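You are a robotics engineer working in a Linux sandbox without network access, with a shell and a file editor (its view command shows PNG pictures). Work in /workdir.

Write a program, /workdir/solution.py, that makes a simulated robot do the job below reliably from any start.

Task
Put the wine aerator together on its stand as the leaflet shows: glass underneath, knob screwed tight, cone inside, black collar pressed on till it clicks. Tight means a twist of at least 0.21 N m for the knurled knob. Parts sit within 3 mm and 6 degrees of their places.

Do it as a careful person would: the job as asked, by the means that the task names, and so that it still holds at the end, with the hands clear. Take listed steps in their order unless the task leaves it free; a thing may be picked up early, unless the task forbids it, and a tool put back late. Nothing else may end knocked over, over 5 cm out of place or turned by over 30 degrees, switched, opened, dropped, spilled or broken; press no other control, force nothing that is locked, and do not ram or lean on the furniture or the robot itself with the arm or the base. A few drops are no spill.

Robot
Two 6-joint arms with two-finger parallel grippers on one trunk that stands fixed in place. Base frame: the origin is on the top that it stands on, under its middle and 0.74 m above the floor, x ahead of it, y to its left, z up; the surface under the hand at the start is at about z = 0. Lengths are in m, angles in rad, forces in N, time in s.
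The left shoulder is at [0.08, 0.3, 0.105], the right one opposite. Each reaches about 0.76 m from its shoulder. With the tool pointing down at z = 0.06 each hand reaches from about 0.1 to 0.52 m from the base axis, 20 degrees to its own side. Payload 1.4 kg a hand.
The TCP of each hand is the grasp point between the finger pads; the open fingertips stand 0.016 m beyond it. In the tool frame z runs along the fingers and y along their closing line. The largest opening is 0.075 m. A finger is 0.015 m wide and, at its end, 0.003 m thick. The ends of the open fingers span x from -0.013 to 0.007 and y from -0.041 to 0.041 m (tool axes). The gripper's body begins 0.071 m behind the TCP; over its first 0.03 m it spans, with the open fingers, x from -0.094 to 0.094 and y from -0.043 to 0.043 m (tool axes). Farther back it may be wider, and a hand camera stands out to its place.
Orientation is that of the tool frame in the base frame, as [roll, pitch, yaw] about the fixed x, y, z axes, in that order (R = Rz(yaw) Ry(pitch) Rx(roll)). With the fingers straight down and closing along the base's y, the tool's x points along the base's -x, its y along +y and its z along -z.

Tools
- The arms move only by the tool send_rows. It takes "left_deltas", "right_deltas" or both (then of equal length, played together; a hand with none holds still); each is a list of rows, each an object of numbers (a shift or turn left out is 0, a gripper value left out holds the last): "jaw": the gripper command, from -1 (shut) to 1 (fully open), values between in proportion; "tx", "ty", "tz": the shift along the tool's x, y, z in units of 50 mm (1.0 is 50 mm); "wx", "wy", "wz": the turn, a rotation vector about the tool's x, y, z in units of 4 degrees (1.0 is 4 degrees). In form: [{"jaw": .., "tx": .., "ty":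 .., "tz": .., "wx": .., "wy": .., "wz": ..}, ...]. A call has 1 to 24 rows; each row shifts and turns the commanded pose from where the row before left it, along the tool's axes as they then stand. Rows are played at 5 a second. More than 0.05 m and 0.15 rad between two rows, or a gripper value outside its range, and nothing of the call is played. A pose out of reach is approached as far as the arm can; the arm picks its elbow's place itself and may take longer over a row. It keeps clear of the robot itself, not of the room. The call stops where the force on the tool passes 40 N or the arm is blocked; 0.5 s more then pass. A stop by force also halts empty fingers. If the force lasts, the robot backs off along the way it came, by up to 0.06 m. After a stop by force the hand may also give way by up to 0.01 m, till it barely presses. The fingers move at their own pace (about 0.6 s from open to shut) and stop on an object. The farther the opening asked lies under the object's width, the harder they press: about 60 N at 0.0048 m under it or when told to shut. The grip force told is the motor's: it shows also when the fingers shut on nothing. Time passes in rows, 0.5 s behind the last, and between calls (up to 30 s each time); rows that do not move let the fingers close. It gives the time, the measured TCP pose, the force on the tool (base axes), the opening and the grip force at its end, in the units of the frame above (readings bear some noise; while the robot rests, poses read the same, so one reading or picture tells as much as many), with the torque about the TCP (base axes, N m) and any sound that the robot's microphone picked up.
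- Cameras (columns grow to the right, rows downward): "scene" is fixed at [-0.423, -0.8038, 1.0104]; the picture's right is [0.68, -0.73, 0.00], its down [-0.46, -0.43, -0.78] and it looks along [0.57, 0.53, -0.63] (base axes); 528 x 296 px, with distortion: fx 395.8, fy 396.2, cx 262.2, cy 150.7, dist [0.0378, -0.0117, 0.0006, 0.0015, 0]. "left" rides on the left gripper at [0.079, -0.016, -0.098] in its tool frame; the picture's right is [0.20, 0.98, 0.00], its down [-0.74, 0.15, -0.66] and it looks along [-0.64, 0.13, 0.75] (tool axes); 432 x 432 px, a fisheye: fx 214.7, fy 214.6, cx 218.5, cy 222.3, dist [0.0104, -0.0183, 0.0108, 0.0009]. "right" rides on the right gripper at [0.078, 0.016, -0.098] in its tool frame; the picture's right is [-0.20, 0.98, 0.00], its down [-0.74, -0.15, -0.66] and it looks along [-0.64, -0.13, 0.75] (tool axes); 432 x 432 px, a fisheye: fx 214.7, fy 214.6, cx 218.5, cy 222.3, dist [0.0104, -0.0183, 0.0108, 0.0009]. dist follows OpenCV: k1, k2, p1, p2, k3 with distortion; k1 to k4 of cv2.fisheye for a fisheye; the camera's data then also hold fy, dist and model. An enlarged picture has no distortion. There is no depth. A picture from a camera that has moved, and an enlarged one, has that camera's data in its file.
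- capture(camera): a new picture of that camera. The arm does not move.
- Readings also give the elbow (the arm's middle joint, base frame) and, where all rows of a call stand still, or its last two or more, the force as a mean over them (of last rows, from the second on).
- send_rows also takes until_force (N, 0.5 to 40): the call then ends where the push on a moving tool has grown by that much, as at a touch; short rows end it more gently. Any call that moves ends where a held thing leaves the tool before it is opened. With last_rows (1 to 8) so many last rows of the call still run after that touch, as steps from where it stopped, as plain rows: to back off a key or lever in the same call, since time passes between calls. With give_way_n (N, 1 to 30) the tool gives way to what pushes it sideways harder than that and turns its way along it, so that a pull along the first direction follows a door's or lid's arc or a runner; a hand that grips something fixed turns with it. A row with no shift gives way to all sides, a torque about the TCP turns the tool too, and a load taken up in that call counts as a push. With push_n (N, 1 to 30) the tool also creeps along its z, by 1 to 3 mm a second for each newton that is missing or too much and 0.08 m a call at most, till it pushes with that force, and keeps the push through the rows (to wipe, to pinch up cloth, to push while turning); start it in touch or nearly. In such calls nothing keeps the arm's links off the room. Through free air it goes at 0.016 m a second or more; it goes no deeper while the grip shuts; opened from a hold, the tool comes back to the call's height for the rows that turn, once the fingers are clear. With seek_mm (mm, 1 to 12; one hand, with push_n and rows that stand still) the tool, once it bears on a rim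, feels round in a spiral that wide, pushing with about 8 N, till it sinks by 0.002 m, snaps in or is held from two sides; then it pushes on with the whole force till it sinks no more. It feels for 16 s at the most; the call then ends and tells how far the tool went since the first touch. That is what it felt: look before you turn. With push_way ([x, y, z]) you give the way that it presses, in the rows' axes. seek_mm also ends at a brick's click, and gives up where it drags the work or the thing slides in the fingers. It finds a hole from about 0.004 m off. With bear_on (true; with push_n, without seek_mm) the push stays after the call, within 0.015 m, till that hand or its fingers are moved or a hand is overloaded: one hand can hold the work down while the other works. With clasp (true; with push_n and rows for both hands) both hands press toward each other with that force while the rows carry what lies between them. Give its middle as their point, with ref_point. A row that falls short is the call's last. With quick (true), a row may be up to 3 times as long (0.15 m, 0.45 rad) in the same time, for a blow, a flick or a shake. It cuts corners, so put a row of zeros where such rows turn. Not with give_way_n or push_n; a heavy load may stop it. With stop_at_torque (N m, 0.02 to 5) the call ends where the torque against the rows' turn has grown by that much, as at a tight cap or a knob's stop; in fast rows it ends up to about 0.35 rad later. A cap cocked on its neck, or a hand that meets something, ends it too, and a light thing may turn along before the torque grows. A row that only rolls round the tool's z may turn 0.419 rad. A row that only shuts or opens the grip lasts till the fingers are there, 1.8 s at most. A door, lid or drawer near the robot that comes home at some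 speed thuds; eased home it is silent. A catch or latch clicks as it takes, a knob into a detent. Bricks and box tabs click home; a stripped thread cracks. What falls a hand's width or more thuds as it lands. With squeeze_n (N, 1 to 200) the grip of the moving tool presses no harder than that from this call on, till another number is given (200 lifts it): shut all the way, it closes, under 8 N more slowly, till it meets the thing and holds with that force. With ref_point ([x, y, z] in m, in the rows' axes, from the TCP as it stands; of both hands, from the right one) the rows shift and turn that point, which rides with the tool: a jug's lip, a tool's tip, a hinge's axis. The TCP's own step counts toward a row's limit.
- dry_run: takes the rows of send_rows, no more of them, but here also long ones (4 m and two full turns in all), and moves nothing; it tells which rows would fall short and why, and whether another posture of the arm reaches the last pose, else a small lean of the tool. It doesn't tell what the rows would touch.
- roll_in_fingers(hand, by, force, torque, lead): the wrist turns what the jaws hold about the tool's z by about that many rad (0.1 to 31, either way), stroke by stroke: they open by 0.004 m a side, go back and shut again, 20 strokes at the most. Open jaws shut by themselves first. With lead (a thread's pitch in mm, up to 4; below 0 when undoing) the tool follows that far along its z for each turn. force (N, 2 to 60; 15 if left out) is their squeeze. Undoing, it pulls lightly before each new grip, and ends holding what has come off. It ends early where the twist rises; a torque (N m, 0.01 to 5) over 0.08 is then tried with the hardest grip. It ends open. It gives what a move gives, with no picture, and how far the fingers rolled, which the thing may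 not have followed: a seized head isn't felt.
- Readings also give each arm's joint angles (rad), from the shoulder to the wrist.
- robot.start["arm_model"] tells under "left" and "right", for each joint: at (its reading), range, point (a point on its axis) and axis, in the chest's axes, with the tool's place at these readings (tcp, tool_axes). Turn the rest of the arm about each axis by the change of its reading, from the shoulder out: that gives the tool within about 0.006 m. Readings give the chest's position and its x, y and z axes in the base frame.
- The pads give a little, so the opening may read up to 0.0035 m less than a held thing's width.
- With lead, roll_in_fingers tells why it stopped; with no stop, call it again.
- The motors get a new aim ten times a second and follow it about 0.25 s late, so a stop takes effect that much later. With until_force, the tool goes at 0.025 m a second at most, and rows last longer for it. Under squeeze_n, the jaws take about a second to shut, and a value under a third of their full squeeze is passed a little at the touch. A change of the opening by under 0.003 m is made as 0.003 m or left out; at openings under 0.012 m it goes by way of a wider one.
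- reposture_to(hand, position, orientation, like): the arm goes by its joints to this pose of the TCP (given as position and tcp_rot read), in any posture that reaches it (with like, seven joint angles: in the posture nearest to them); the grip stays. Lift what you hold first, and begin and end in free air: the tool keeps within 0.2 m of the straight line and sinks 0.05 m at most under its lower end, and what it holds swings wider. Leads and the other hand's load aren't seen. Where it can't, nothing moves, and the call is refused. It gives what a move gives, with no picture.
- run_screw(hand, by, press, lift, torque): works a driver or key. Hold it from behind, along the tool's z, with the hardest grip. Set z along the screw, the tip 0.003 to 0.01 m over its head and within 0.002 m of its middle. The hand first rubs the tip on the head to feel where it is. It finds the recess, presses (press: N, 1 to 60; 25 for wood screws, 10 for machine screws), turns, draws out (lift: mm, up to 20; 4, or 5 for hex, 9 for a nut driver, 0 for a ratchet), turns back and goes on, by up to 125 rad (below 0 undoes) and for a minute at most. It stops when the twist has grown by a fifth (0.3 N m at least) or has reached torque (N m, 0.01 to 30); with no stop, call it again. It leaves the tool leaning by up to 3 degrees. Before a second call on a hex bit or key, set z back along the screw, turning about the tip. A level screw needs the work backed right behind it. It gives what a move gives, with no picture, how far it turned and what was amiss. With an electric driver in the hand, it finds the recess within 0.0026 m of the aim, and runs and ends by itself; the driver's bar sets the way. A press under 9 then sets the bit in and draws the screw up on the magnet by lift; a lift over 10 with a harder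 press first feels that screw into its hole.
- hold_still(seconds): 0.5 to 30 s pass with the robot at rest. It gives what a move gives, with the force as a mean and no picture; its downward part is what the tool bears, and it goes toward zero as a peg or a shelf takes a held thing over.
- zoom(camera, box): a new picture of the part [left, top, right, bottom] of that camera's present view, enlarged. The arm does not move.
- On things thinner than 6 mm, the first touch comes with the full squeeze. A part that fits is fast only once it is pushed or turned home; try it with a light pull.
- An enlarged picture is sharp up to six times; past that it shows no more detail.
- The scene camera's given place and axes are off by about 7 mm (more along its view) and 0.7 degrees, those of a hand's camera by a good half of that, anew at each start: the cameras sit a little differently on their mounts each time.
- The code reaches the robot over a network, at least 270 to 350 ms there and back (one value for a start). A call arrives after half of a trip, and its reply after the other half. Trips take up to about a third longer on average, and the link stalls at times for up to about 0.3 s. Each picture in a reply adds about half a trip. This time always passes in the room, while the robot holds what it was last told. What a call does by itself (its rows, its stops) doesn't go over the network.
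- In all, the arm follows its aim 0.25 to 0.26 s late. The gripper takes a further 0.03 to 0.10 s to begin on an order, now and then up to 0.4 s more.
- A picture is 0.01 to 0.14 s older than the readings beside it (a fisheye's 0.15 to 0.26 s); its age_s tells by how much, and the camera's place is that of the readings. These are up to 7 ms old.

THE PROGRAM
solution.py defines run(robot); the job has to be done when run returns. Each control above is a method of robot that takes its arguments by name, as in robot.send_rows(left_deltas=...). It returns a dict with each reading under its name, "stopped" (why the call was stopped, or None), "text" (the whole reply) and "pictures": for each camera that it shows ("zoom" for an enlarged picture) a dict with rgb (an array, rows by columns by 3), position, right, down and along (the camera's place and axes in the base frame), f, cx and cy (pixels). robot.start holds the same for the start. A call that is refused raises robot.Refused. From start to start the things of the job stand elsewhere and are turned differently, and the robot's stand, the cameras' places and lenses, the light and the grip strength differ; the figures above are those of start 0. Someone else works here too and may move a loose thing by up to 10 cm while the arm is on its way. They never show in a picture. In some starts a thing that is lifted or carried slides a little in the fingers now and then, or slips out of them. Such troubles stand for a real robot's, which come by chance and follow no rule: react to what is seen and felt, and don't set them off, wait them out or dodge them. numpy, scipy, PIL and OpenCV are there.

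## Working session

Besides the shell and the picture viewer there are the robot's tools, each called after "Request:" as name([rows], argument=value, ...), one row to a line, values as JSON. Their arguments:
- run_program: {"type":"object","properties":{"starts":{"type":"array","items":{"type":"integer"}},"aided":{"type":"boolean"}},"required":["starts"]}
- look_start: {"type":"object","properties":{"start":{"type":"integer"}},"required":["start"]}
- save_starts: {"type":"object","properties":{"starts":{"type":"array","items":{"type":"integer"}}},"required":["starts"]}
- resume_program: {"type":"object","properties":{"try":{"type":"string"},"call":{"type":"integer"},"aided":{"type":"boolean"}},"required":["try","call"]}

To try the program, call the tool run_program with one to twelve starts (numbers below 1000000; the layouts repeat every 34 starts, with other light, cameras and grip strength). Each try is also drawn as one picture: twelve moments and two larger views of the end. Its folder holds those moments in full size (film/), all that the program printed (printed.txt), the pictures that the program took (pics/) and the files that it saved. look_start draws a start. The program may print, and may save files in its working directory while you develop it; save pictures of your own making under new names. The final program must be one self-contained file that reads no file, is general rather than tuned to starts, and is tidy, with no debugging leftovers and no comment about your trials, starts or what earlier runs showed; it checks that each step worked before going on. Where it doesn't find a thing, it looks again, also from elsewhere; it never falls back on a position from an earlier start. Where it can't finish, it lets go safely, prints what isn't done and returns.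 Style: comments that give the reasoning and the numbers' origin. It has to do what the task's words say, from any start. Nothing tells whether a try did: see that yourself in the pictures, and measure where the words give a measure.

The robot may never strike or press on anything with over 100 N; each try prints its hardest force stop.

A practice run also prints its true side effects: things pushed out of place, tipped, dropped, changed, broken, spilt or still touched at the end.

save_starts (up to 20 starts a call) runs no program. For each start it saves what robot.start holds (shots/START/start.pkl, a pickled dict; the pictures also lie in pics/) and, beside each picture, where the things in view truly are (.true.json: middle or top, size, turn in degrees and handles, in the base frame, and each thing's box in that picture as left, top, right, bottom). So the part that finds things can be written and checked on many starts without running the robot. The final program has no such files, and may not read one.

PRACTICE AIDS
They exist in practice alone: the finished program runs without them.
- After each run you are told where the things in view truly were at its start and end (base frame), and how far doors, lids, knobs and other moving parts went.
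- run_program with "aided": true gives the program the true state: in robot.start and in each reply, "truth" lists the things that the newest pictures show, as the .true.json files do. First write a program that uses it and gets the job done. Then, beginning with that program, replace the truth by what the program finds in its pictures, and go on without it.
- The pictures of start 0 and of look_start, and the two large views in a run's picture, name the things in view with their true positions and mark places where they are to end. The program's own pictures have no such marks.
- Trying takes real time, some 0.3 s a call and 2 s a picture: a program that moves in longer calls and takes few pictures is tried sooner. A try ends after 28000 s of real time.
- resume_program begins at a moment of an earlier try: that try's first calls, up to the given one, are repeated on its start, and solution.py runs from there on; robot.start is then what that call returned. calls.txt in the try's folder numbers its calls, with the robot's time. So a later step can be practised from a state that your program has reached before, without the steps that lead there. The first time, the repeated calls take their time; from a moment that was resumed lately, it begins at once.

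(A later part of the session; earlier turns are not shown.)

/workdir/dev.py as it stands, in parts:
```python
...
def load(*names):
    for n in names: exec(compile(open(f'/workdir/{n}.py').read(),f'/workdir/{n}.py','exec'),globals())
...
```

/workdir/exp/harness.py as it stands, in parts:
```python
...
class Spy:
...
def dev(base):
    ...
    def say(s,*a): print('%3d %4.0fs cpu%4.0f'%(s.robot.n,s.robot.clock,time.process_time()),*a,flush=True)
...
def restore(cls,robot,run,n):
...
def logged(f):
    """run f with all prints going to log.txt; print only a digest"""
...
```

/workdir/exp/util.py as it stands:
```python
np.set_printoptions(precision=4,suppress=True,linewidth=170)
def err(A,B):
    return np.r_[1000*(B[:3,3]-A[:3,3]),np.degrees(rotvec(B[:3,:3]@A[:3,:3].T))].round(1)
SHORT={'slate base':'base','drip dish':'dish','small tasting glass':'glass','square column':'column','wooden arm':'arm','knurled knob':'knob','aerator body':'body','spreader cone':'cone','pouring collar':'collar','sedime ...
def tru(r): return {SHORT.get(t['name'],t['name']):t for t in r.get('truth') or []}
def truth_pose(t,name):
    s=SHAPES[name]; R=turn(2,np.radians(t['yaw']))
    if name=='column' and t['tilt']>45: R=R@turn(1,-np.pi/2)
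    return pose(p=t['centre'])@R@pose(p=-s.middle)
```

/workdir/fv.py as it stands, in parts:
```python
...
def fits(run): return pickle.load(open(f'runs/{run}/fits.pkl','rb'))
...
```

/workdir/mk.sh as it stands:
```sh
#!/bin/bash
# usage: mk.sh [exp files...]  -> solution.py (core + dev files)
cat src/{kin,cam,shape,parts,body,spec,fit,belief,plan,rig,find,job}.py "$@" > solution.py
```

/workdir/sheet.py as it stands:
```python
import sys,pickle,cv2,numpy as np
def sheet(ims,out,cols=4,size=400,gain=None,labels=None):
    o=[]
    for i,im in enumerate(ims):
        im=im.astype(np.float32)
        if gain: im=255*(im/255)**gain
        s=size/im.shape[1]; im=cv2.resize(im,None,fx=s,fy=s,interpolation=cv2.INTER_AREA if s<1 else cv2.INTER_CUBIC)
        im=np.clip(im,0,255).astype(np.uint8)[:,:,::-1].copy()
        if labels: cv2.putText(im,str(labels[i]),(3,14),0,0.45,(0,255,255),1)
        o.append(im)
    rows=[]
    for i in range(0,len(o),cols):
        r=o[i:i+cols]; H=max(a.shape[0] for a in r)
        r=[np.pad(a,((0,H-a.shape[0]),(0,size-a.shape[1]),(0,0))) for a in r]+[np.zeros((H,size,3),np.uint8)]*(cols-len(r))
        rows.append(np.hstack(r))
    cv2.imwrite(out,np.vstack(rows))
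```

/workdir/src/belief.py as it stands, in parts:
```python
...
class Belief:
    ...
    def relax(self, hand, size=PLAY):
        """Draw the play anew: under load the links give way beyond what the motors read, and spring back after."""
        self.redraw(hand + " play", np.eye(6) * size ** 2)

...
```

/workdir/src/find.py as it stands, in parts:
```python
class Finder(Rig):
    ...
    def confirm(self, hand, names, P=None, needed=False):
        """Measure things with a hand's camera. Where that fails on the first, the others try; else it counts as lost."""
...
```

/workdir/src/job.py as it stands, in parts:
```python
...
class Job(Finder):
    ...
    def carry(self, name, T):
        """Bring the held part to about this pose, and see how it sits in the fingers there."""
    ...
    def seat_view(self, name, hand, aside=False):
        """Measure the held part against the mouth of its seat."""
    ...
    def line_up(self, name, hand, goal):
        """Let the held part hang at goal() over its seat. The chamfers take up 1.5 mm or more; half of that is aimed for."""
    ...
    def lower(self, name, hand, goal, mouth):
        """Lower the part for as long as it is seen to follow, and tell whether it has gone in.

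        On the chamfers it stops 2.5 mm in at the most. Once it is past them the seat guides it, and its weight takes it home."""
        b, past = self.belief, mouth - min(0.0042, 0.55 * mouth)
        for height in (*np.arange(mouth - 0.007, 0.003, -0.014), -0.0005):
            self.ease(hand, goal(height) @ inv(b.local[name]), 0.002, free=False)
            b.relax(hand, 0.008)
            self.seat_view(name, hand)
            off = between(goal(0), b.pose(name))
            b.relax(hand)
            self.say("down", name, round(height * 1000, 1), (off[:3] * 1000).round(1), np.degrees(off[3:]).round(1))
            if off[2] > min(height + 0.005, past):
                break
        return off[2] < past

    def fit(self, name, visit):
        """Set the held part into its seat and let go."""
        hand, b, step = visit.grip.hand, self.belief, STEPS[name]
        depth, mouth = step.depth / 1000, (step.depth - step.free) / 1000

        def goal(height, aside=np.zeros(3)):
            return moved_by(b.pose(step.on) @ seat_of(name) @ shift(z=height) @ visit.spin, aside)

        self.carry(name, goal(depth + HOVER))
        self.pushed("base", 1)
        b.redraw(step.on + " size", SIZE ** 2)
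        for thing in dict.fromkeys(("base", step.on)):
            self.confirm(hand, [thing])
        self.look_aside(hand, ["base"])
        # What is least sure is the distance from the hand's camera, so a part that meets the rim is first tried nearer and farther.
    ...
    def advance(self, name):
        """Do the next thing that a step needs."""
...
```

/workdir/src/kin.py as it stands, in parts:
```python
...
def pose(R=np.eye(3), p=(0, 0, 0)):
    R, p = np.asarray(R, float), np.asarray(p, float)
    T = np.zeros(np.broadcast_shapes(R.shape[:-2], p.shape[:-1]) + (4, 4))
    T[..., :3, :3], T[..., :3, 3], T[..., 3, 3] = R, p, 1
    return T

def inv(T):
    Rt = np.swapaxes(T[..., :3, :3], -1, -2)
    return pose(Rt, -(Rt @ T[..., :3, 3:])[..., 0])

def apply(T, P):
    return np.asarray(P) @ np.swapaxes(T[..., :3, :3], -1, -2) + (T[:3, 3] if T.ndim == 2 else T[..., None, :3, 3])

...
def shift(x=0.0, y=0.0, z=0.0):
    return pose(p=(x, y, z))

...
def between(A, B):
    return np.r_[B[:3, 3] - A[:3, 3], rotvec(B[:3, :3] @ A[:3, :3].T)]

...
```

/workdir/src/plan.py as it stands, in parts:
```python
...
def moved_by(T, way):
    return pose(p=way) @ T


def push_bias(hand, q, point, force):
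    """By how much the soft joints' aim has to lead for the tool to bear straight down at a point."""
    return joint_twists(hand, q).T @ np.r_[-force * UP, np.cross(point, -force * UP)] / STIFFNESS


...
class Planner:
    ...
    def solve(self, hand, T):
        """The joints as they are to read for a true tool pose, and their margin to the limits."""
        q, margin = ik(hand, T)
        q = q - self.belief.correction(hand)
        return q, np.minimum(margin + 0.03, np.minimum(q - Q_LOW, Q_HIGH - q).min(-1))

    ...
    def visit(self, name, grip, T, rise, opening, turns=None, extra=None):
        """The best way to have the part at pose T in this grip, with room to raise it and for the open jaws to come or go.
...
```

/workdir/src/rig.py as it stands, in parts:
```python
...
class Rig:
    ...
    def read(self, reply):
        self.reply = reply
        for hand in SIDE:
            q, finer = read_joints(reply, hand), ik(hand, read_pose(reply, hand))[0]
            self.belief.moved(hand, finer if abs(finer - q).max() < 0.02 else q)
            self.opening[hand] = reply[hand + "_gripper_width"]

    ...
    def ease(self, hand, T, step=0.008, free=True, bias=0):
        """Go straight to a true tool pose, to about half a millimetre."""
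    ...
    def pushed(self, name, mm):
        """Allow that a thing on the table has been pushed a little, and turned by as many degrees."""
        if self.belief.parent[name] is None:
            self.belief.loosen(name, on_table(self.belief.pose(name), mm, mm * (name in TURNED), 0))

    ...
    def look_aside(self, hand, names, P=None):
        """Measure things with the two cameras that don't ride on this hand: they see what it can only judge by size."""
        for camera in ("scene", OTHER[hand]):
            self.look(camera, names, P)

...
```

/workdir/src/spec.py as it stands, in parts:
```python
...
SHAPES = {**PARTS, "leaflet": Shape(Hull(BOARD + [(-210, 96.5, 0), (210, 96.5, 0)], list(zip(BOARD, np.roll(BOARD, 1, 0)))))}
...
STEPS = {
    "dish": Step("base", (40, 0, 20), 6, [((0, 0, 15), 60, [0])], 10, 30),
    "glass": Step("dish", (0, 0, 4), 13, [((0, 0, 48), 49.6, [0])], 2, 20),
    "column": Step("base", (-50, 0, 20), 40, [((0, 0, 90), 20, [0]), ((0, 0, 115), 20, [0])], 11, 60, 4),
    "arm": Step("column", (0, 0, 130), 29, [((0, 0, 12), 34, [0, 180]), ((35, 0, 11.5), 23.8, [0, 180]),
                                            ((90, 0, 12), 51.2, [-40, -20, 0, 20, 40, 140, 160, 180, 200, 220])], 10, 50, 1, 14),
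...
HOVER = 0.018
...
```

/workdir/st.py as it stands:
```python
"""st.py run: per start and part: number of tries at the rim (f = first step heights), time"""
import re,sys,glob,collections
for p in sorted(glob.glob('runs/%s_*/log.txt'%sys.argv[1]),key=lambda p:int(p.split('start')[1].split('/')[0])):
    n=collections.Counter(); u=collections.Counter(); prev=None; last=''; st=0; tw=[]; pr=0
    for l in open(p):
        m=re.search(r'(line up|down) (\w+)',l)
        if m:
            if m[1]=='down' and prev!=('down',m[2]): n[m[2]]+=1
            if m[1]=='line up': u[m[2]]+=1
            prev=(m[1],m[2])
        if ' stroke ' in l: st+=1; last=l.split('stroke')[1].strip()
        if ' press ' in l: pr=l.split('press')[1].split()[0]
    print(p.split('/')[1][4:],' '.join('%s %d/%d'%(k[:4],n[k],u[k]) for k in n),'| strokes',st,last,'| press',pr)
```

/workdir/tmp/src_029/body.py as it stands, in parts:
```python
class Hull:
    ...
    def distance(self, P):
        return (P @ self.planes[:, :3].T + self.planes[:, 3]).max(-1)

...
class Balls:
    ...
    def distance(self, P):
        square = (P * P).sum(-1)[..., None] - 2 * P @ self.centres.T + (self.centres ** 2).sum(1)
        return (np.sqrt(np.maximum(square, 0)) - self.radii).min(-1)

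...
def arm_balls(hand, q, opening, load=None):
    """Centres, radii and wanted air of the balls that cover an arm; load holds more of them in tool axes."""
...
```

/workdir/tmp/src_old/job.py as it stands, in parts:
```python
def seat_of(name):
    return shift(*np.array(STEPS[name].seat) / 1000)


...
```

```bash
cd /workdir && awk '/plan knob/{f=1} f' runs/030_start1/log.txt | grep -v "fit[0-9]*@" | sed -n 1,75p | cut -c1-150; grep -n "@66[0-9]" runs/030_start1/log.txt | cut -c1-150; cat fv.py
```

```text
286  566s cpu  41 plan knob 1.3 left False
309  626s cpu  44 line up knob [ 0.7 -1.1  3.8] [-0.5  0.2  0.2]
311  631s cpu  44 line up knob [0.2 0.1 1.6] [-0.3 -0.1 -0.2]
313  636s cpu  44 down knob -0.5 [ 0.3 -0.5  0.9] [-0.2  0.1 -0.1]
317  646s cpu  45 seated? knob [-0.  -0.2 -0.4] [ 0.2 -0.4 -0. ]
334  688s cpu  47 stroke False 153.0 -30 0.03
342  707s cpu  48 stroke False 152.5 -30 0.02
350  726s cpu  48 stroke False 152.4 -30 0.03
359  748s cpu  49 stroke False 152.2 -30 0.0
367  766s cpu  50 stroke False 152.1 -30 0.0
376  788s cpu  51 stroke False 151.8 -30 -0.02
385  810s cpu  52 stroke False 151.7 -30 0.01
394  832s cpu  52 stroke False 151.4 -30 0.01
403  854s cpu  53 stroke False 151.2 -30 -0.05
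412  876s cpu  54 stroke False 151.0 -30 -0.03
421  898s cpu  55 stroke False 150.8 -30 0.0
430  920s cpu  56 stroke False 150.6 -30 0.07
439  942s cpu  56 stroke False 150.5 -30 -0.01
448  964s cpu  57 stroke False 150.2 -30 0.06
457  986s cpu  58 stroke False 149.9 -30 -0.01
466 1008s cpu  59 stroke False 149.7 -30 -0.01
475 1030s cpu  60 stroke False 149.6 -30 0.06
484 1052s cpu  61 stroke False 149.4 -30 -0.02
493 1074s cpu  61 stroke False 149.2 -30 0.02
502 1096s cpu  62 stroke False 149.0 -30 0.01
510 1114s cpu  63 stroke False 148.7 -30 -0.01
518 1133s cpu  64 stroke False 148.5 -30 -0.02
527 1155s cpu  65 stroke False 148.2 -30 0.05
536 1176s cpu  65 stroke False 148.0 -30 0.05
544 1195s cpu  66 stroke False 147.8 -30 -0.04
552 1214s cpu  67 stroke False 147.7 -30 -0.05
561 1236s cpu  68 stroke False 147.4 -30 0.02
   MOVED 568 column [0.185, -0.261, 0.1] -> [0.182, -0.259, 0.1] -127.0 -128.0 tilt 1
569 1254s cpu  69 stroke False 147.2 -30 0.03
578 1276s cpu  69 stroke False 147.0 -30 0.01
587 1297s cpu  70 stroke False 146.8 -30 0.01
596 1319s cpu  71 stroke False 146.5 -30 0.03
604 1338s cpu  72    step 20 0.02 [-0.9, 0.6, 5.9]
605 1342s cpu  72    step 10 -0.05 [-0.4, 1.1, 6.0]
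606 1346s cpu  72    step 0 0.02 [0.6, -3.3, 8.7]
607 1350s cpu  72    step -10 0.01 [-0.4, -1.0, 7.3]
608 1354s cpu  72    step -20 0.02 [-0.2, -1.1, 6.8]
609 1358s cpu  72    step -30 0.04 [-2.7, 5.4, 1.3]
610 1361s cpu  72 stroke True 146.4 -27 0.04
617 1379s cpu  73    step 20 0.01 [-0.8, -0.8, 6.7]
618 1382s cpu  73    step 10 -0.01 [-0.2, 0.3, 6.5]
619 1386s cpu  73    step 0 0.01 [-0.3, -0.7, 5.9]
620 1390s cpu  73    step -10 -0.03 [0.2, 0.6, 5.2]
621 1394s cpu  73    step -20 0.0 [-1.1, 0.3, 5.3]
622 1398s cpu  73    step -30 0.0 [-2.4, 5.6, 3.8]
623 1402s cpu  73 stroke True 146.2 -27 0.01
630 1420s cpu  74    step 20 0.0 [-0.6, 3.9, 4.8]
631 1423s cpu  74    step 10 -0.05 [-0.6, 4.8, 6.3]
632 1427s cpu  74    step 0 -0.02 [-0.1, 1.0, 6.3]
633 1431s cpu  74    step -10 -0.01 [1.8, -4.4, 10.7]
634 1434s cpu  74    step -20 0.0 [-0.1, -0.5, 8.3]
635 1438s cpu  74    step -30 -0.03 [2.2, -6.1, 11.9]
636 1442s cpu  74 stroke True 146.0 -27 0
643 1459s cpu  75    step 20 0.0 [-0.4, 0.6, 7.7]
644 1463s cpu  75    step 10 0.0 [-1.0, 3.2, 4.4]
645 1466s cpu  75    step 0 -0.04 [0.7, -0.9, 8.5]
646 1470s cpu  75    step -10 0.02 [-0.6, 4.4, 5.2]
647 1474s cpu  75    step -20 -0.04 [0.1, 0.9, 7.8]
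648 1478s cpu  75    step -30 0.02 [-1.9, 5.1, 4.9]
649 1482s cpu  75 stroke True 145.8 -27 0.02
655 1496s cpu  75    step 20 0.01 [0.5, -1.3, 8.2]
656 1499s cpu  75    step 10 0.04 [-1.7, 3.9, 4.6]
657 1503s cpu  75    step 0 -0.05 [-0.4, 3.7, 4.1]
658 1507s cpu  75    step -10 -0.03 [0.1, 0.3, 8.2]
659 1511s cpu  75    step -20 0.09 [0.7, -2.8, 10.8]
660 1515s cpu  75    step -30 0.01 [-0.8, 0.5, 7.2]
661 1518s cpu  75 stroke True 145.6 -27 0.09
   MOVED 664 base [0.21, -0.22, 0.03] -> [0.194, -0.213, 0.03] 50.0 68.0 tilt 0
   MOVED 664 dish [0.236, -0.189, 0.029] -> [0.209, -0.176, 0.029] 17.0 35.0 tilt 0
   MOVED 664 glass [0.239, -0.189, 0.061] -> [0.212, -0.175, 0.061] 119.0 137.0 tilt 0
477:      fit375@663 left knob q=0.40 m=0.0 n=195 move [-0.1 -0.1  0.3 -0.1  0.1 -0. ] vs truth [-8. -3. -2.]
478:      fit376@663 left arm q=0.33 m=4.9 n=556 move [-0.2  0.3 -0.2  0.7 -0.6  0.7] vs truth [-7. -2. -2.]
479:      fit377@663 left column q=0.58 m=0.5 n=112 move [-0.5 -0.3 -0.2  0.   0.2 -0.1] vs truth [-8. -4. -1.]
485:      fit378@665 left knob q=0.38 m=2.1 n=188 move [-3.2 -1.7 -1.1 -0.2  0.4 -0.3] vs truth [-7. -4. -3.]
486:      fit379@665 left arm q=0.08 m=1.5 n=307 move [-0.2  0.1 -0.5 -0.2  0.2  0.1] vs truth [10. -8. -3.]
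487:      fit380@665 left arm q=0.33 m=5.9 n=307 move [ 0.8 -5.4 -4.2  5.4  9.8  6.7] vs truth [  8. -11.  -8.]
488:      fit381@665 left column q=0.19 m=0.9 n=154 move [-1.6  0.5 -0.3 -0.2  0.2 -0.5] vs truth [-5. -4. -2.]
489:      fit382@665 left column q=0.64 m=4.4 n=154 move [-0.5  0.7 -0.3 -0.9  0.  15.4] vs truth [-4. -2. -2.]
"""fv.py run idx... : overlays of recorded fits (green = fit, magenta = prior)"""
from dev import *
import glob
def fits(run): return pickle.load(open(f'runs/{run}/fits.pkl','rb'))
def view_of(run,f):
    v=View.__new__(View); v.__dict__.update(f['view'])
    p=pic_files(run).get(f['call']) if v.model!='fisheye' or pic_files(run).get(f['call'],'').endswith(v.camera+'.png') else None
    v.rgb=cv2.imread(p or f'runs/{run}/pics/000_{v.camera}.png')[:,:,::-1].copy(); return v
@functools.cache
def pic_files(run):
    calls=[int(l.split()[0]) for l in open(f'runs/{run}/calls.txt') if l.split()[-1] in ('zoom','capture')]
    files=sorted((p for p in glob.glob(f'runs/{run}/pics/*.png') if '/000_' not in p),key=lambda p:int(p.split('/')[-1].split('_')[0]))
    return dict(zip(calls[::-1],files[::-1]))
def screens_of(f):
    o=[(SHAPES[k],T,-.0003) for k,T in f['things'].items() if k!=f['name']]
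    return o+[(gripper(round(op*1000)),T,.0006) for T,op,q in f['hands'].values()]
if __name__=='__main__':
    ims=[];lab=[];run=None;plain=False;cols=4;size=400
    for a in sys.argv[1:]:
        if '_start' in a: run=a; F=fits(run); continue
        if a[0]=='c': cols=int(a[1:]); size=1560//cols; continue
        plain=a[0]=='p'; f=F[int(a.lstrip('p'))]; v=view_of(run,f); s=SHAPES[f['name']]
        ims.append(overlay(v,[] if plain else [(s,f['T'])]+([(s,f['T0'])] if f['q']<.18 or f['m']>15 else []),2,.6,screens_of(f))); lab.append('%s %s %s q%.2f'%(run[4:],a,f['name'],f['q']))
    sheet(ims,'tmp/a.png',cols,size,labels=lab)
```

```bash
cd /workdir && export OMP_NUM_THREADS=1; timeout 100 python fv.py c3 030_start1 p375 p378 p370; sed -n 486,560p runs/030_start1/log.txt | grep -v "fit[0-9]*@" | cut -c1-170; sed -n 660,668p runs/030_start1/calls.txt
```

```text
   TEXT 666 left hand out of reach, approached as far as the arm can: row 3 (row 3: the arm would meet the other arm; short by 0.009 m and 0.035 rad)
   TEXT 668 left hand out of reach, approached as far as the arm can: row 1 (row 1: the arm would meet the other arm; short by 0.014 m and 0.052 rad)
668 1531s cpu  77    step 20 -0.06 [0.4, 5.7, 0.1]
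669 1535s cpu  77    step 10 -0.03 [0.1, 5.3, 0.5]
670 1538s cpu  77    step 0 -0.01 [-1.5, 3.9, -0.1]
671 1542s cpu  77    step -10 -0.02 [0.6, 0.4, 1.4]
672 1546s cpu  77    step -20 -0.03 [-1.8, 3.8, 0.2]
673 1549s cpu  77    step -30 0.07 [-0.8, 2.0, 0.6]
   MOVED 674 column [0.176, -0.26, 0.1] -> [0.175, -0.259, 0.107] -113.0 -111.0 tilt 0
   MOVED 674 arm [0.194, -0.214, 0.158] -> [0.192, -0.213, 0.165] 68.0 70.0 tilt 0
674 1553s cpu  77 stroke True 145.4 -27 0.07
   MOVED 675 column [0.175, -0.259, 0.107] -> [0.175, -0.26, 0.1] -111.0 -111.0 tilt 0
   MOVED 675 arm [0.192, -0.213, 0.165] -> [0.193, -0.214, 0.158] 70.0 70.0 tilt 0
   TEXT 677 left hand out of reach, approached as far as the arm can: row 11 (row 11: the arm would meet the other arm; short by 0.007 m and 0.07 rad)
   TEXT 679 left hand out of reach, approached as far as the arm can: row 1 (row 1: the arm would meet the other arm; short by 0.013 m and 0.052 rad)
Trouble: the fingers shut to 0 mm on the knob
682 1569s cpu  78 seated? knob [ 0.1  0.3 -7.8] [-0. -0.  0.]
700 1611s cpu  79    step 20 0.21 [-1.3, 1.8, 4.4]
703 1616s cpu  80 stroke True 145.4 23 0.21
710 1632s cpu  81    step 20 0.24 [-1.3, 0.8, 10.5]
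713 1636s cpu  81    step 10 0.4 [-2.5, 3.9, 9.6]
716 1642s cpu  82 stroke True 145.5 13 0.4
719 1649s cpu  82 plan body 0.9 left False
660 1514.6 s send_rows
661 1518.2 s send_rows
662 1519.4 s send_rows
663 1519.8 s zoom
664 1526.0 s send_rows
665 1526.3 s zoom
666 1528.6 s send_rows
667 1529.9 s send_rows
668 1531.0 s send_rows
```

View /workdir/tmp/a.png

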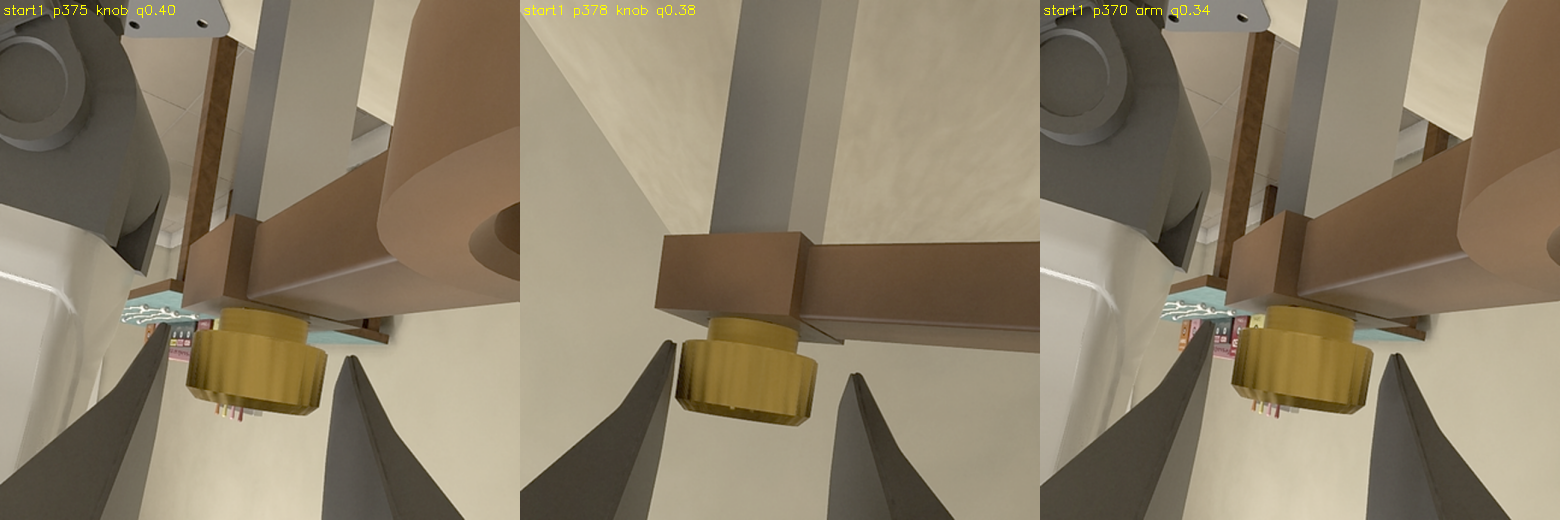

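```bash
cd /workdir && export OMP_NUM_THREADS=1; sed -n '636,642p;649,655p;661,667p' runs/030_start1/calls.txt | tr '\n' ';'; cat > t20.py <<'E'
from dev import *
F=pickle.load(open('runs/030_start1/fits.pkl','rb'))
for i in (369,372,375,378):
    f=F[i]; T,o,q=f['hands']['left']; P,r,_=arm_balls('left',q,o)
    print(f['call'],q.round(2),{n:(round(float((SHAPES[n].distance(apply(inv(X),P))-r).min()*1000),1),int((SHAPES[n].distance(apply(inv(X),P))-r).argmin())) for n,X in f['things'].items() if n in('arm','knob','column','glass')},len(P))
    print(f['things']['arm'][:3,3].round(4),np.degrees(np.arctan2(f['things']['arm'][1,0],f['things']['arm'][0,0])).round(1), T[:3,3].round(4),T[:3,2].round(2),T[:3,0].round(2))
E
timeout 100 python t20.py
```

```text
636 1441.9 s send_rows;637 1443.2 s send_rows;638 1443.5 s zoom;639 1449.6 s send_rows;640 1450.0 s zoom;641 1453.8 s send_rows;642 1455.1 s send_rows;649 1481.7 s send_rows;650 1482.9 s send_rows;651 1483.2 s zoom;652 1489.2 s send_rows;653 1489.5 s zoom;654 1491.7 s send_rows;655 1495.7 s send_rows;661 1518.2 s send_rows;662 1519.4 s send_rows;663 1519.8 s zoom;664 1526.0 s send_rows;665 1526.3 s zoom;666 1528.6 s send_rows;667 1529.9 s send_rows;651 [ 1.24  0.65  0.94  0.75 -0.54 -0.45] {'glass': (74.5, 72), 'column': (10.7, 33), 'arm': (4.5, 33), 'knob': (3.1, 35)} 73
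[ 0.1709 -0.2601  0.1487] 51.1 [ 0.174  -0.2536  0.1846] [-0.29 -0.75 -0.6 ] [ 0.21  0.56 -0.8 ]
653 [1.47 0.58 1.06 0.64 0.39 0.33] {'glass': (80.0, 13), 'column': (11.0, 13), 'arm': (4.6, 13), 'knob': (3.6, 15)} 73
[ 0.1705 -0.2603  0.1487] 49.9 [ 0.1667 -0.2545  0.184 ] [ 0.45 -0.66 -0.6 ] [-0.35  0.49 -0.8 ]
663 [ 1.24  0.66  0.93  0.76 -0.56 -0.47] {'glass': (74.1, 72), 'column': (11.5, 33), 'arm': (5.2, 33), 'knob': (3.8, 35)} 73
[ 0.1707 -0.2604  0.1487] 50.2 [ 0.1735 -0.2535  0.1849] [-0.31 -0.74 -0.59] [ 0.22  0.55 -0.81]
665 [1.47 0.59 1.05 0.66 0.4  0.34] {'glass': (80.3, 13), 'column': (11.2, 33), 'arm': (4.7, 33), 'knob': (2.8, 35)} 73
[ 0.1711 -0.261   0.1487] 50.5 [ 0.1676 -0.2541  0.1848] [ 0.45 -0.65 -0.61] [-0.36  0.49 -0.79]
```

```bash
cd /workdir && python st.py 030; for s in 4 2 10; do echo == $s; grep -E "plan column|(down|line up) column|Trouble|seated. column" runs/030_start$s/log.txt | head -34 | cut -c1-110; done; ls runs/030_start4/ck_*
```

```text
start0 dish 1/1 glas 1/1 colu 1/4 arm 1/4 | strokes 0  | press 0
start1 dish 1/2 glas 1/2 colu 1/2 arm 1/2 knob 1/2 body 1/1 cone 1/1 coll 1/3 siev 1/2 | strokes 39 True 145.5 13 0.4 | press 12
start2 dish 1/4 glas 1/3 colu 12/24 arm 1/3 knob 2/5 body 1/4 cone 1/1 coll 2/7 siev 1/2 | strokes 23 True 145.4 43 0.35 | press 12
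start3 dish 1/2 glas 1/3 colu 4/7 arm 1/5 knob 4/9 body 1/2 cone 1/1 coll 1/10 siev 1/2 | strokes 22 True 146.4 -27 0.39 | press 12
start4 dish 1/1 glas 1/1 colu 48/119 | strokes 0  | press 0
start5 dish 1/1 glas 1/2 colu 4/11 arm 1/3 knob 2/3 body 1/2 cone 1/2 coll 1/3 siev 1/5 | strokes 22 True 146.1 -27 0.34 | press 16
start6 dish 1/2 glas 1/2 colu 1/4 arm 1/5 knob 1/1 body 1/3 cone 1/4 coll 1/5 siev 1/2 | strokes 23 True 145.2 33 0.32 | press 20
start7 dish 1/1 glas 1/3 colu 3/10 arm 1/6 knob 1/1 body 1/2 cone 1/2 coll 1/5 siev 1/2 | strokes 22 True 145.4 -47 0.35 | press 24
start8 dish 1/2 glas 1/4 colu 1/6 arm 1/4 knob 1/4 body 1/4 cone 1/1 coll 1/5 siev 1/2 | strokes 23 True 146.0 43 0.34 | press 20
start9 dish 1/5 glas 3/14 colu 1/1 arm 1/3 knob 1/1 body 1/6 cone 1/1 coll 1/3 siev 1/2 | strokes 24 True 147.5 -17 0.34 | press 16
start10 dish 1/2 glas 2/6 colu 17/32 arm 1/3 knob 4/8 body 1/3 cone 1/2 coll 1/2 siev 1/2 | strokes 24 True 147.0 33 0.43 | press 20
start11 dish 1/2 glas 1/1 colu 2/3 arm 1/3 | strokes 0  | press 0
== 4
151  210s cpu  20 plan column 6.8 left False
173  256s cpu  22 line up column [-0.1 -2.5  0.8] [-3.9  0.6  0.7]
177  262s cpu  23 line up column [1.  0.2 0.1] [-0.2 -0.1 -0.1]
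179  267s cpu  23 line up column [ 0.4 -0.5  0.7] [-0.3 -0.3 -0.4]
181  272s cpu  24 down column 33.0 [ 0.3  0.5 37.8] [-0.4  0.2  0.7]
185  277s cpu  25 line up column [ 0.5 -1.7  1.5] [-0.6  0.   0.1]
189  283s cpu  25 line up column [-0.1  0.2 -0.6] [ 0.1 -0.1  0. ]
191  289s cpu  26 down column 33.0 [ 0.5 -0.2 37.9] [-0.6 -0.   0.4]
195  294s cpu  26 line up column [ 0.4 -0.5  0.2] [-0.3  0.2  0.2]
197  300s cpu  27 down column 33.0 [ 0.3  0.2 38.5] [-0.5 -0.   0.5]
201  305s cpu  27 line up column [ 1.2 -0.6  0.5] [-0.3 -0.   0.2]
205  311s cpu  28 line up column [-0.   0.4 -0.2] [-0.1  0.1  0. ]
207  317s cpu  28 down column 33.0 [-0.1 -1.1 37.6] [-0.3  0.2  0.5]
211  322s cpu  29 line up column [ 1.1 -1.6  1.4] [-0.4 -0.3  0.1]
215  328s cpu  30 line up column [-0.8  0.5 -0.4] [0.  0.1 0.1]
217  333s cpu  30 line up column [-0.2  0.3 -0.7] [ 0.1 -0.1 -0.4]
219  338s cpu  30 down column 33.0 [-0.  -1.5 39. ] [-0.7  0.1 -0.1]
223  343s cpu  31 line up column [-0.9  0.6 -0.7] [-0.1  0.1  0.2]
227  349s cpu  32 line up column [ 0.3 -1.5  0.8] [-0.2  0.1  0.1]
229  354s cpu  32 line up column [-0.7  0.1 -0.9] [ 0.2  0.  -0.1]
231  360s cpu  33 down column 33.0 [ 2.  -1.3 37.8] [-0.7 -0.2  0.1]
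235  364s cpu  33 line up column [-0.9  0.1 -0.1] [-0.2  0.   0.3]
239  370s cpu  35 line up column [-0.4  0.2 -0.7] [0.1 0.1 0.1]
241  377s cpu  35 down column 33.0 [ 1.7 -1.4 40.1] [-0.9 -0.2  0.5]
245  382s cpu  36 line up column [ 1.  -0.7  0.4] [-0.5 -0.1  0.1]
249  388s cpu  37 line up column [0.8 0.  0.1] [-0.   0.   0.2]
251  394s cpu  37 down column 33.0 [-0.4 -2.4 37.5] [-0.7 -0.2 -0. ]
Trouble: the column stands on the rim of its seat
252  401s cpu  37 plan column 5.7 left False
261  412s cpu  39 line up column [-0.8  0.3 -0.8] [0.3 0.1 0. ]
265  418s cpu  40 line up column [-0.3  1.  -0.9] [0.1 0.  0.2]
267  424s cpu  40 line up column [-0.6 -0.2 -0.6] [ 0.1  0.1 -0.3]
269  429s cpu  40 down column 33.0 [ 0.5 -0.3 37.9] [-0.5 -0.   0.3]
273  433s cpu  41 line up column [-0.3 -1.2  1.4] [-0.4  0.1  0.3]
== 2
Trouble: the glass is not where it was
187  267s cpu  24 plan column 3.9 left False
212  329s cpu  26 line up column [ 2.2 -1.9  3.6] [-0.7 -0.2  0. ]
216  334s cpu  27 line up column [0.8 0.1 1.8] [-0.1 -0.2  0. ]
218  341s cpu  27 down column 33.0 [ 2.4 -1.8 38.3] [-0.4 -0.7  0.2]
222  345s cpu  27 line up column [ 0.3 -0.9  1.9] [-0.3 -0.2 -0.2]
226  351s cpu  28 line up column [-0.5  0.7 -0.5] [-0.1 -0.   0. ]
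228  356s cpu  28 line up column [-0.7  0.4 -1.3] [ 0.2  0.1 -0. ]
230  362s cpu  29 down column 33.0 [ 0.8 -0.8 36.3] [-0.3 -0.4  0.2]
234  366s cpu  29 line up column [ 0.5  0.  -0.1] [-0.  -0.2  0.1]
236  373s cpu  30 down column 33.0 [ 1.4 -0.9 38.1] [-0.4 -0.6  0.1]
240  378s cpu  31 line up column [ 0.6 -0.   0.1] [ 0.1 -0.1 -0.1]
242  385s cpu  31 down column 33.0 [ 1.9 -1.1 36.5] [-0.4 -0.5  0.1]
246  389s cpu  32 line up column [ 0.4  0.2 -0.5] [-0.1 -0.1  0.1]
248  396s cpu  32 down column 33.0 [ 2.3 -0.9 37.4] [-0.5 -0.6  0.1]
252  401s cpu  33 line up column [ 0.5 -1.9  0.6] [-0.2  0.  -0.3]
256  406s cpu  34 line up column [-0.9  0.7 -1. ] [ 0.2  0.  -0.1]
258  412s cpu  34 line up column [ 0.7  1.  -0.5] [ 0.1 -0.   0.1]
260  416s cpu  34 line up column [ 0.6 -0.4  0.1] [-0.2 -0.1 -0. ]
262  422s cpu  34 down column 33.0 [ 2.7 -1.9 38.7] [-0.6 -0.8 -0.1]
266  426s cpu  35 line up column [-0.4 -0.6  0. ] [ 0.1 -0.  -0.2]
268  433s cpu  36 down column 33.0 [ 2.7 -2.7 39.8] [-0.7 -0.8  0.1]
272  438s cpu  37 line up column [-0.7  0.2 -0.3] [ 0.1  0.1 -0.2]
274  445s cpu  37 down column 33.0 [ 1.6 -1.1 36.9] [-0.4 -0.7 -0.1]
Trouble: the column stands on the rim of its seat
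275  451s cpu  37 plan column 3.0 left False
284  462s cpu  39 line up column [-0.4  1.6 -0.7] [0.2 0.1 0.1]
288  468s cpu  39 line up column [-0.6 -0.3 -1.3] [ 0.1  0.3 -0.1]
290  475s cpu  40 down column 33.0 [ 2.2 -1.6 38. ] [-0.5 -0.5  0. ]
294  480s cpu  40 line up column [ 1.  -0.6  1.3] [-0.1 -0.3 -0.1]
298  485s cpu  41 line up column [-0.6  1.4 -1.2] [ 0.3  0.2 -0. ]
300  491s cpu  41 line up column [-0.4  0.9 -0.1] [0.1 0.  0.2]
302  495s cpu  42 line up column [-0.1  0.2 -0.5] [-0.1  0.   0.1]
304  500s cpu  42 down column 33.0 [ 1.  -1.2 36.7] [-0.2 -0.5 -0. ]
== 10
184  281s cpu  22 plan column 12.1 left True
207  357s cpu  23 plan column 7.3 left False
230  407s cpu  26 line up column [ 0.8 -1.   3.2] [ 0.1 -0.2  0.1]
234  413s cpu  27 line up column [-1.1 -2.1  0.4] [-0.1  0.1 -0.3]
236  418s cpu  27 line up column [ 0.3  0.8 -1. ] [ 0.   0.1 -0.1]
238  423s cpu  27 line up column [0.5 1.  1.1] [-0.1 -0.1  0.1]
240  428s cpu  28 down column 33.0 [ 1.3 -2.3 37.7] [-0.6 -0.4 -0.1]
244  433s cpu  28 line up column [ 0.7 -0.4  1. ] [-0.1 -0.   0.2]
248  438s cpu  29 line up column [-0.3  0.1  0.8] [-0.  -0.1  0.1]
250  445s cpu  29 down column 33.0 [ 2.1 -1.9 38.1] [-0.6 -0.5 -0. ]
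254  449s cpu  30 line up column [ 0.2 -0.2  1.6] [-0.1 -0.   0. ]
256  456s cpu  30 down column 33.0 [ 1.9 -0.8 38.5] [-0.4 -0.3  0.3]
260  461s cpu  31 line up column [ 0.1 -0.4 -0.3] [0.1 0.1 0.1]
262  468s cpu  31 down column 33.0 [ 2.1 -0.8 36.2] [-0.2 -0.5  0.2]
266  472s cpu  32 line up column [ 0.2  1.  -0.5] [ 0.1 -0.1  0. ]
270  478s cpu  33 line up column [ 0.4  0.  -0.1] [-0.1  0.1 -0.1]
272  484s cpu  33 down column 33.0 [ 0.5 -1.1 36.4] [-0.3 -0.  -0. ]
276  489s cpu  34 line up column [ 0.6 -0.6 -0.2] [-0.  -0.1  0.3]
280  495s cpu  35 line up column [-0.8 -1.  -0.9] [ 0.   0.2 -0.1]
282  500s cpu  35 line up column [-0.5 -0.7  0.3] [-0.1  0.1 -0.2]
284  504s cpu  35 line up column [ 0.2  0.7 -2.7] [0.2 0.2 0. ]
286  510s cpu  35 down column 33.0 [ 1.9 -0.5 37.3] [-0.2 -0.6  0. ]
290  515s cpu  36 line up column [0.9 0.1 1.6] [-0.1 -0.2 -0. ]
294  520s cpu  37 line up column [-0.3  0.  -1. ] [ 0.1  0.1 -0.1]
296  527s cpu  37 down column 33.0 [ 4. -5. 40.] [-1.1 -0.8 -0. ]
300  532s cpu  38 line up column [ 1.1 -0.6  1. ] [-0.2 -0.2  0.1]
304  537s cpu  38 line up column [-1.2  0.6 -0.6] [0.1 0.1 0. ]
306  543s cpu  39 line up column [-0.8  0.9 -0.6] [0.3 0.1 0. ]
308  547s cpu  39 line up column [ 0.6 -0.6  1.9] [-0.1 -0.2  0.2]
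310  552s cpu  39 down column 33.0 [ 2.8 -1.3 36.4] [-0.2 -0.5  0.3]
Trouble: the column stands on the rim of its seat
311  558s cpu  39 plan column 4.8 left False
320  570s cpu  40 line up column [-0.3  0.7  1.5] [-0.  -0.1 -0.1]
322  576s cpu  41 down column 33.0 [ 1.8 -1.2 37.7] [-0.4 -0.4  0.2]
runs/030_start4/ck_120.pkl
runs/030_start4/ck_151.pkl
runs/030_start4/ck_252.pkl
runs/030_start4/ck_352.pkl
runs/030_start4/ck_361.pkl
runs/030_start4/ck_474.pkl
runs/030_start4/ck_556.pkl
runs/030_start4/ck_565.pkl
runs/030_start4/ck_664.pkl
runs/030_start4/ck_91.pkl
```

```bash
cd /workdir && python - <<'E'
import re
def sub(path,a,b):
    s=open(path).read(); assert s.count(a)==1,(path,a,s.count(a)); open(path,'w').write(s.replace(a,b))
sub('src/job.py','''        b, past = self.belief, mouth - min(0.0042, 0.55 * mouth)
        for height in (*np.arange(mouth - 0.007, 0.003, -0.014), -0.0005):
            self.ease(hand, goal(height) @ inv(b.local[name]), 0.002, free=False)
            b.relax(hand, 0.008)
            self.seat_view(name, hand)
            off = between(goal(0), b.pose(name))
            b.relax(hand)
            self.say("down", name, round(height * 1000, 1), (off[:3] * 1000).round(1), np.degrees(off[3:]).round(1))
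            if off[2] > min(height + 0.005, past):
                break
        return off[2] < past
''','''        b, past = self.belief, mouth - min(0.0042, 0.55 * mouth)

        def sink(height, force=0):
            T = goal(height) @ inv(b.local[name])
            self.ease(hand, T, 0.002, False, push_bias(hand, self.planner.solve(hand, T)[0], goal(mouth)[:3, 3], force))
            b.relax(hand, 0.008)
            self.seat_view(name, hand)
            off = between(goal(0), b.pose(name))
            b.relax(hand)
            self.say("down", name, round(height * 1000, 1), force, (off[:3] * 1000).round(1), np.degrees(off[3:]).round(1))
            return off[2]

        level = sink(max(mouth - 0.006, 0))
        # An aim below the rim bends the soft wrist, which swings the part outward. A plumb force lets it slide down the chamfer.
        for force in (1.5, 3):
            if past <= level < mouth + 0.001:
                level = sink(level, force)
        if level >= past:
            return False
        while level > 0.0015:
            height = level - 0.014 if level > 0.017 else -0.0005
            level = sink(height)
            if height < 0 or level > height + 0.005:
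                break
        return True
''')
E
cat > exp/e14.py <<'E'
CASES={4:('030_start4',151),2:('030_start2',187),10:('030_start10',207)}
def run(robot):
    class J(Aided,Job):
        def fit(s,name,visit):
            hand, b, step = visit.grip.hand, s.belief, STEPS[name]; depth=mouth=.04; rng=np.random.default_rng(0)
            def goal(height, aside=np.zeros(3)): return moved_by(b.pose(step.on) @ seat_of(name) @ shift(z=height) @ visit.spin, aside)
            s.carry(name, goal(depth + HOVER)); s.pushed('base',1); s.confirm(hand,['base']); s.look_aside(hand,['base'])
            for k in range(7):
                aside=np.r_[rng.normal(size=2)*.0007*(k>2),0]
                s.line_up(name, hand, lambda: goal(mouth + 0.004, aside))
                ok=s.lower(name, hand, lambda height: goal(max(height,.025), aside), mouth); s.say('RESULT',ok,aside*1000)
    def f():
        x=robot.start['clock']; run,n=min(CASES.values(),key=lambda c:abs(float([l for l in open(f'/workdir/runs/{c[0]}/calls.txt')][c[1]-1].split()[1])-x))
        j=restore(dev(J),robot,run,n); j.advance('column')
    logged(f)
E
./mk.sh exp/util.py exp/harness.py exp/e14.py; ls runs/030_start2/ck_187.pkl runs/030_start10/ck_207.pkl
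```

```text
runs/030_start10/ck_207.pkl
runs/030_start2/ck_187.pkl
```

Request:
resume_program(try="030_start4", call=151, aided=true)

```text
start 4: the program ran to its end; ended at 458 s after 126 calls; force stops 0; side effects: aer column is still touched; picture: runs/033_start4/film.png
truly, at the start (base frame, m): slate base middle [0.199, -0.025, 0.03], turned -18.0 degrees; drip dish middle [0.427, 0.238, 0.009], turned 130.0 degrees; small tasting glass middle [0.364, 0.045, 0.037], turned 154.0 degrees; square column middle [0.154, 0.219, 0.01], turned 107.0 degrees; wooden arm middle [0.259, 0.234, 0.008], turned -99.0 degrees; aerator body middle [0.438, -0.174, 0.043], turned -66.0 degrees; spreader cone middle [0.293, -0.184, 0.023], turned -3.0 degrees; sediment sieve middle [0.572, -0.2, 0.012], turned 13.0 degrees; knurled knob middle [0.379, 0.116, 0.011], turned 64.0 degrees; pouring collar middle [0.359, -0.077, 0.022], turned -157.0 degrees; wine aerator leaflet middle [0.636, 0.292, 0.133], turned -98.0 degrees
truly, at the end (base frame, m): slate base middle [0.199, -0.025, 0.03], turned -18.0 degrees; drip dish middle [0.238, -0.038, 0.029], turned 73.0 degrees; small tasting glass middle [0.24, -0.04, 0.061], turned 132.0 degrees; square column middle [0.151, -0.011, 0.136], turned -111.0 degrees; wooden arm middle [0.259, 0.234, 0.008], turned -99.0 degrees; aerator body middle [0.438, -0.174, 0.043], turned -66.0 degrees; spreader cone middle [0.293, -0.184, 0.023], turned -3.0 degrees; sediment sieve middle [0.572, -0.2, 0.012], turned 13.0 degrees; knurled knob middle [0.379, 0.116, 0.011], turned 64.0 degrees; pouring collar middle [0.359, -0.077, 0.022], turned -157.0 degrees
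277  457s cpu  22 down column -0.5 0 [ 0.9 -4.9 12.7] [-1.8 -0.4 -0.5]
277  457s cpu  22 RESULT True [-1.6275 -0.1532  0.    ]
```

Request:
resume_program(try="030_start10", call=207, aided=true)

```text
start 10: the program ran to its end; ended at 549 s after 97 calls; force stops 0; side effects: aer column is still touched; picture: runs/034_start10/film.png
truly, at the start (base frame, m): slate base middle [0.232, 0.084, 0.03], turned 140.0 degrees; drip dish middle [0.597, 0.273, 0.009], turned -2.0 degrees; small tasting glass middle [0.342, -0.139, 0.037], turned -63.0 degrees; square column middle [0.261, 0.295, 0.01], turned 70.0 degrees; wooden arm middle [0.424, 0.229, 0.008], turned -174.0 degrees; aerator body middle [0.283, -0.077, 0.043], turned 0.0 degrees; spreader cone middle [-0.005, -0.179, 0.023], turned 23.0 degrees; sediment sieve middle [0.175, -0.097, 0.012], turned 138.0 degrees; knurled knob middle [0.477, 0.117, 0.011], turned 12.0 degrees; pouring collar middle [0.382, -0.003, 0.022], turned 139.0 degrees; wine aerator leaflet middle [0.658, -0.01, 0.133], turned -146.0 degrees
truly, at the end (base frame, m): slate base middle [0.232, 0.084, 0.03], turned 140.0 degrees; drip dish middle [0.202, 0.109, 0.029], turned -31.0 degrees; small tasting glass middle [0.202, 0.109, 0.061], turned -30.0 degrees; square column middle [0.272, 0.049, 0.137], turned -43.0 degrees; wooden arm middle [0.424, 0.229, 0.008], turned -174.0 degrees; aerator body middle [0.283, -0.077, 0.043], turned 0.0 degrees; spreader cone middle [-0.005, -0.179, 0.023], turned 23.0 degrees; sediment sieve middle [0.175, -0.097, 0.012], turned 138.0 degrees; knurled knob middle [0.477, 0.117, 0.011], turned 12.0 degrees; pouring collar middle [0.382, -0.003, 0.022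], turned 139.0 degrees; wine aerator leaflet middle [0.658, -0.01, 0.133], turned -146.0 degrees
304  549s cpu  15 down column -0.5 0 [ 3.5 -1.3 10.6] [-0.7 -1.   0.1]
304  549s cpu  15 RESULT True [-1.6275 -0.1532  0.    ]
```

```bash
cd /workdir && for r in 033_start4 034_start10; do echo == $r; grep -E "down|RESULT|MOVED|Trouble" runs/$r/log.txt | cut -c1-120; done
```

```text
== 033_start4
185  280s cpu   5 down column 34.0 0 [ 0.3  0.5 12.8] [-0.6  0.   0.4]
187  285s cpu   5 down column -0.5 0 [-0.3 -1.7 12.2] [-1.8  0.3  0.2]
187  285s cpu   5 RESULT True [ 0. -0.  0.]
201  311s cpu   8 down column 34.0 0 [ 0.1  0.  12.5] [-0.5  0.2  0.1]
203  316s cpu   8 down column -0.5 0 [-0.5 -2.1 12. ] [-2.   0.4 -0.3]
203  316s cpu   8 RESULT True [0. 0. 0.]
217  342s cpu  11 down column 34.0 0 [ 0.5 -0.8 12.7] [-0.4  0.3  0.4]
219  347s cpu  11 down column -0.5 0 [-0.  -3.  12.1] [-1.9  0.1 -0.3]
219  347s cpu  11 RESULT True [-0.  0.  0.]
231  368s cpu  13 down column 34.0 0 [-0.9 -0.5 12. ] [-0.4  0.1 -0. ]
233  373s cpu  14 down column -0.5 0 [-1.8 -3.4 11.9] [-1.6  0.3 -0.3]
233  373s cpu  14 RESULT True [0.9128 0.663  0.    ]
245  395s cpu  16 down column 34.0 0 [ 1.8 -1.7 14. ] [-0.9 -0.4  0.1]
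247  400s cpu  17 down column -0.5 0 [ 0.6 -5.6 14.1] [-2.2 -0.5 -0.6]
247  400s cpu  17 RESULT True [-0.4926 -0.8858  0.    ]
263  430s cpu  19 down column 34.0 0 [ 0.4 -2.7 13.5] [-0.8 -0.4 -0.5]
265  435s cpu  19 down column -0.5 0 [-0.7 -4.6 12.1] [-1.6 -0.3 -0.6]
265  435s cpu  19 RESULT True [-0.4363  0.0289  0.    ]
275  452s cpu  21 down column 34.0 0 [ 1.7 -1.  12.7] [-0.6 -0.1  0.3]
277  457s cpu  22 down column -0.5 0 [ 0.9 -4.9 12.7] [-1.8 -0.4 -0.5]
277  457s cpu  22 RESULT True [-1.6275 -0.1532  0.    ]
== 034_start10
236  418s cpu   4 down column 34.0 0 [ 0.4  0.3 11.5] [-0.2 -0.2  0.1]
238  423s cpu   4 down column -0.5 0 [ 2.1 -1.2 10.7] [-1.  -1.2 -0. ]
238  423s cpu   4 RESULT True [ 0. -0.  0.]
250  444s cpu   6 down column 34.0 0 [ 2.4 -0.9 12.1] [-0.1 -0.4  0.3]
252  449s cpu   7 down column -0.5 0 [ 3.2 -1.6 11.7] [-1.  -1.4  0.1]
252  449s cpu   7 RESULT True [0. 0. 0.]
262  466s cpu   8 down column 34.0 0 [ 1.7 -0.8 10.6] [-0.1 -0.3  0.1]
264  471s cpu   8 down column -0.5 0 [ 2.1 -1.1 10.3] [-0.9 -0.9  0.2]
264  471s cpu   8 RESULT True [-0.  0.  0.]
274  488s cpu  10 down column 34.0 0 [ 0.4 -0.5 10.9] [-0.1 -0.  -0. ]
276  494s cpu  10 down column -0.5 0 [ 2.1 -2.2  9.8] [-1.3 -0.8  0.5]
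276  494s cpu  10 RESULT True [0.9128 0.663  0.    ]
282  505s cpu  11 down column 34.0 0 [ 0.7 -0.4 11.4] [ 0.1 -0.4  0. ]
284  510s cpu  12 down column -0.5 0 [ 2.7 -1.  10.1] [-0.7 -1.   0.2]
284  510s cpu  12 RESULT True [-0.4926 -0.8858  0.    ]
290  522s cpu  13 down column 34.0 0 [ 0.9 -0.2 11.1] [ 0.2 -0.2  0.1]
292  527s cpu  13 down column -0.5 0 [ 2.8 -1.   9.8] [-0.7 -0.8  0.5]
292  527s cpu  13 RESULT True [-0.4363  0.0289  0.    ]
302  544s cpu  14 down column 34.0 0 [ 2.3 -0.5 11.2] [-0.  -0.2  0.3]
304  549s cpu  15 down column -0.5 0 [ 3.5 -1.3 10.6] [-0.7 -1.   0.1]
304  549s cpu  15 RESULT True [-1.6275 -0.1532  0.    ]
```

```bash
cd /workdir && sed -i 's/goal(max(height,.025), aside)/goal(height, aside)/; s/for k in range(7):/for k in range(6):/' exp/e14.py && ./mk.sh exp/util.py exp/harness.py exp/e14.py
```

```text
(no output)
```

Request:
resume_program(try="030_start4", call=151, aided=true)

```text
start 4: the program ran to its end; ended at 435 s after 110 calls; force stops 0; side effects: aer column is still touched; picture: runs/035_start4/film.png
truly, at the start (base frame, m): slate base middle [0.199, -0.025, 0.03], turned -18.0 degrees; drip dish middle [0.427, 0.238, 0.009], turned 130.0 degrees; small tasting glass middle [0.364, 0.045, 0.037], turned 154.0 degrees; square column middle [0.154, 0.219, 0.01], turned 107.0 degrees; wooden arm middle [0.259, 0.234, 0.008], turned -99.0 degrees; aerator body middle [0.438, -0.174, 0.043], turned -66.0 degrees; spreader cone middle [0.293, -0.184, 0.023], turned -3.0 degrees; sediment sieve middle [0.572, -0.2, 0.012], turned 13.0 degrees; knurled knob middle [0.379, 0.116, 0.011], turned 64.0 degrees; pouring collar middle [0.359, -0.077, 0.022], turned -157.0 degrees; wine aerator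 leaflet middle [0.636, 0.292, 0.133], turned -98.0 degrees
truly, at the end (base frame, m): slate base middle [0.199, -0.025, 0.03], turned -18.0 degrees; drip dish middle [0.238, -0.038, 0.029], turned 73.0 degrees; small tasting glass middle [0.24, -0.04, 0.061], turned 132.0 degrees; square column middle [0.152, -0.01, 0.136], turned -110.0 degrees; wooden arm middle [0.259, 0.234, 0.008], turned -99.0 degrees; aerator body middle [0.438, -0.174, 0.043], turned -66.0 degrees; spreader cone middle [0.293, -0.184, 0.023], turned -3.0 degrees; sediment sieve middle [0.572, -0.2, 0.012], turned 13.0 degrees; knurled knob middle [0.379, 0.116, 0.011], turned 64.0 degrees; pouring collar middle [0.359, -0.077, 0.022], turned -157.0 degrees
261  434s cpu  20 down column 37.6 3 [ 0.8  0.2 37.7] [ 0.  -0.1  0.1]
261  434s cpu  20 RESULT False [-0.4363  0.0289  0.    ]
```

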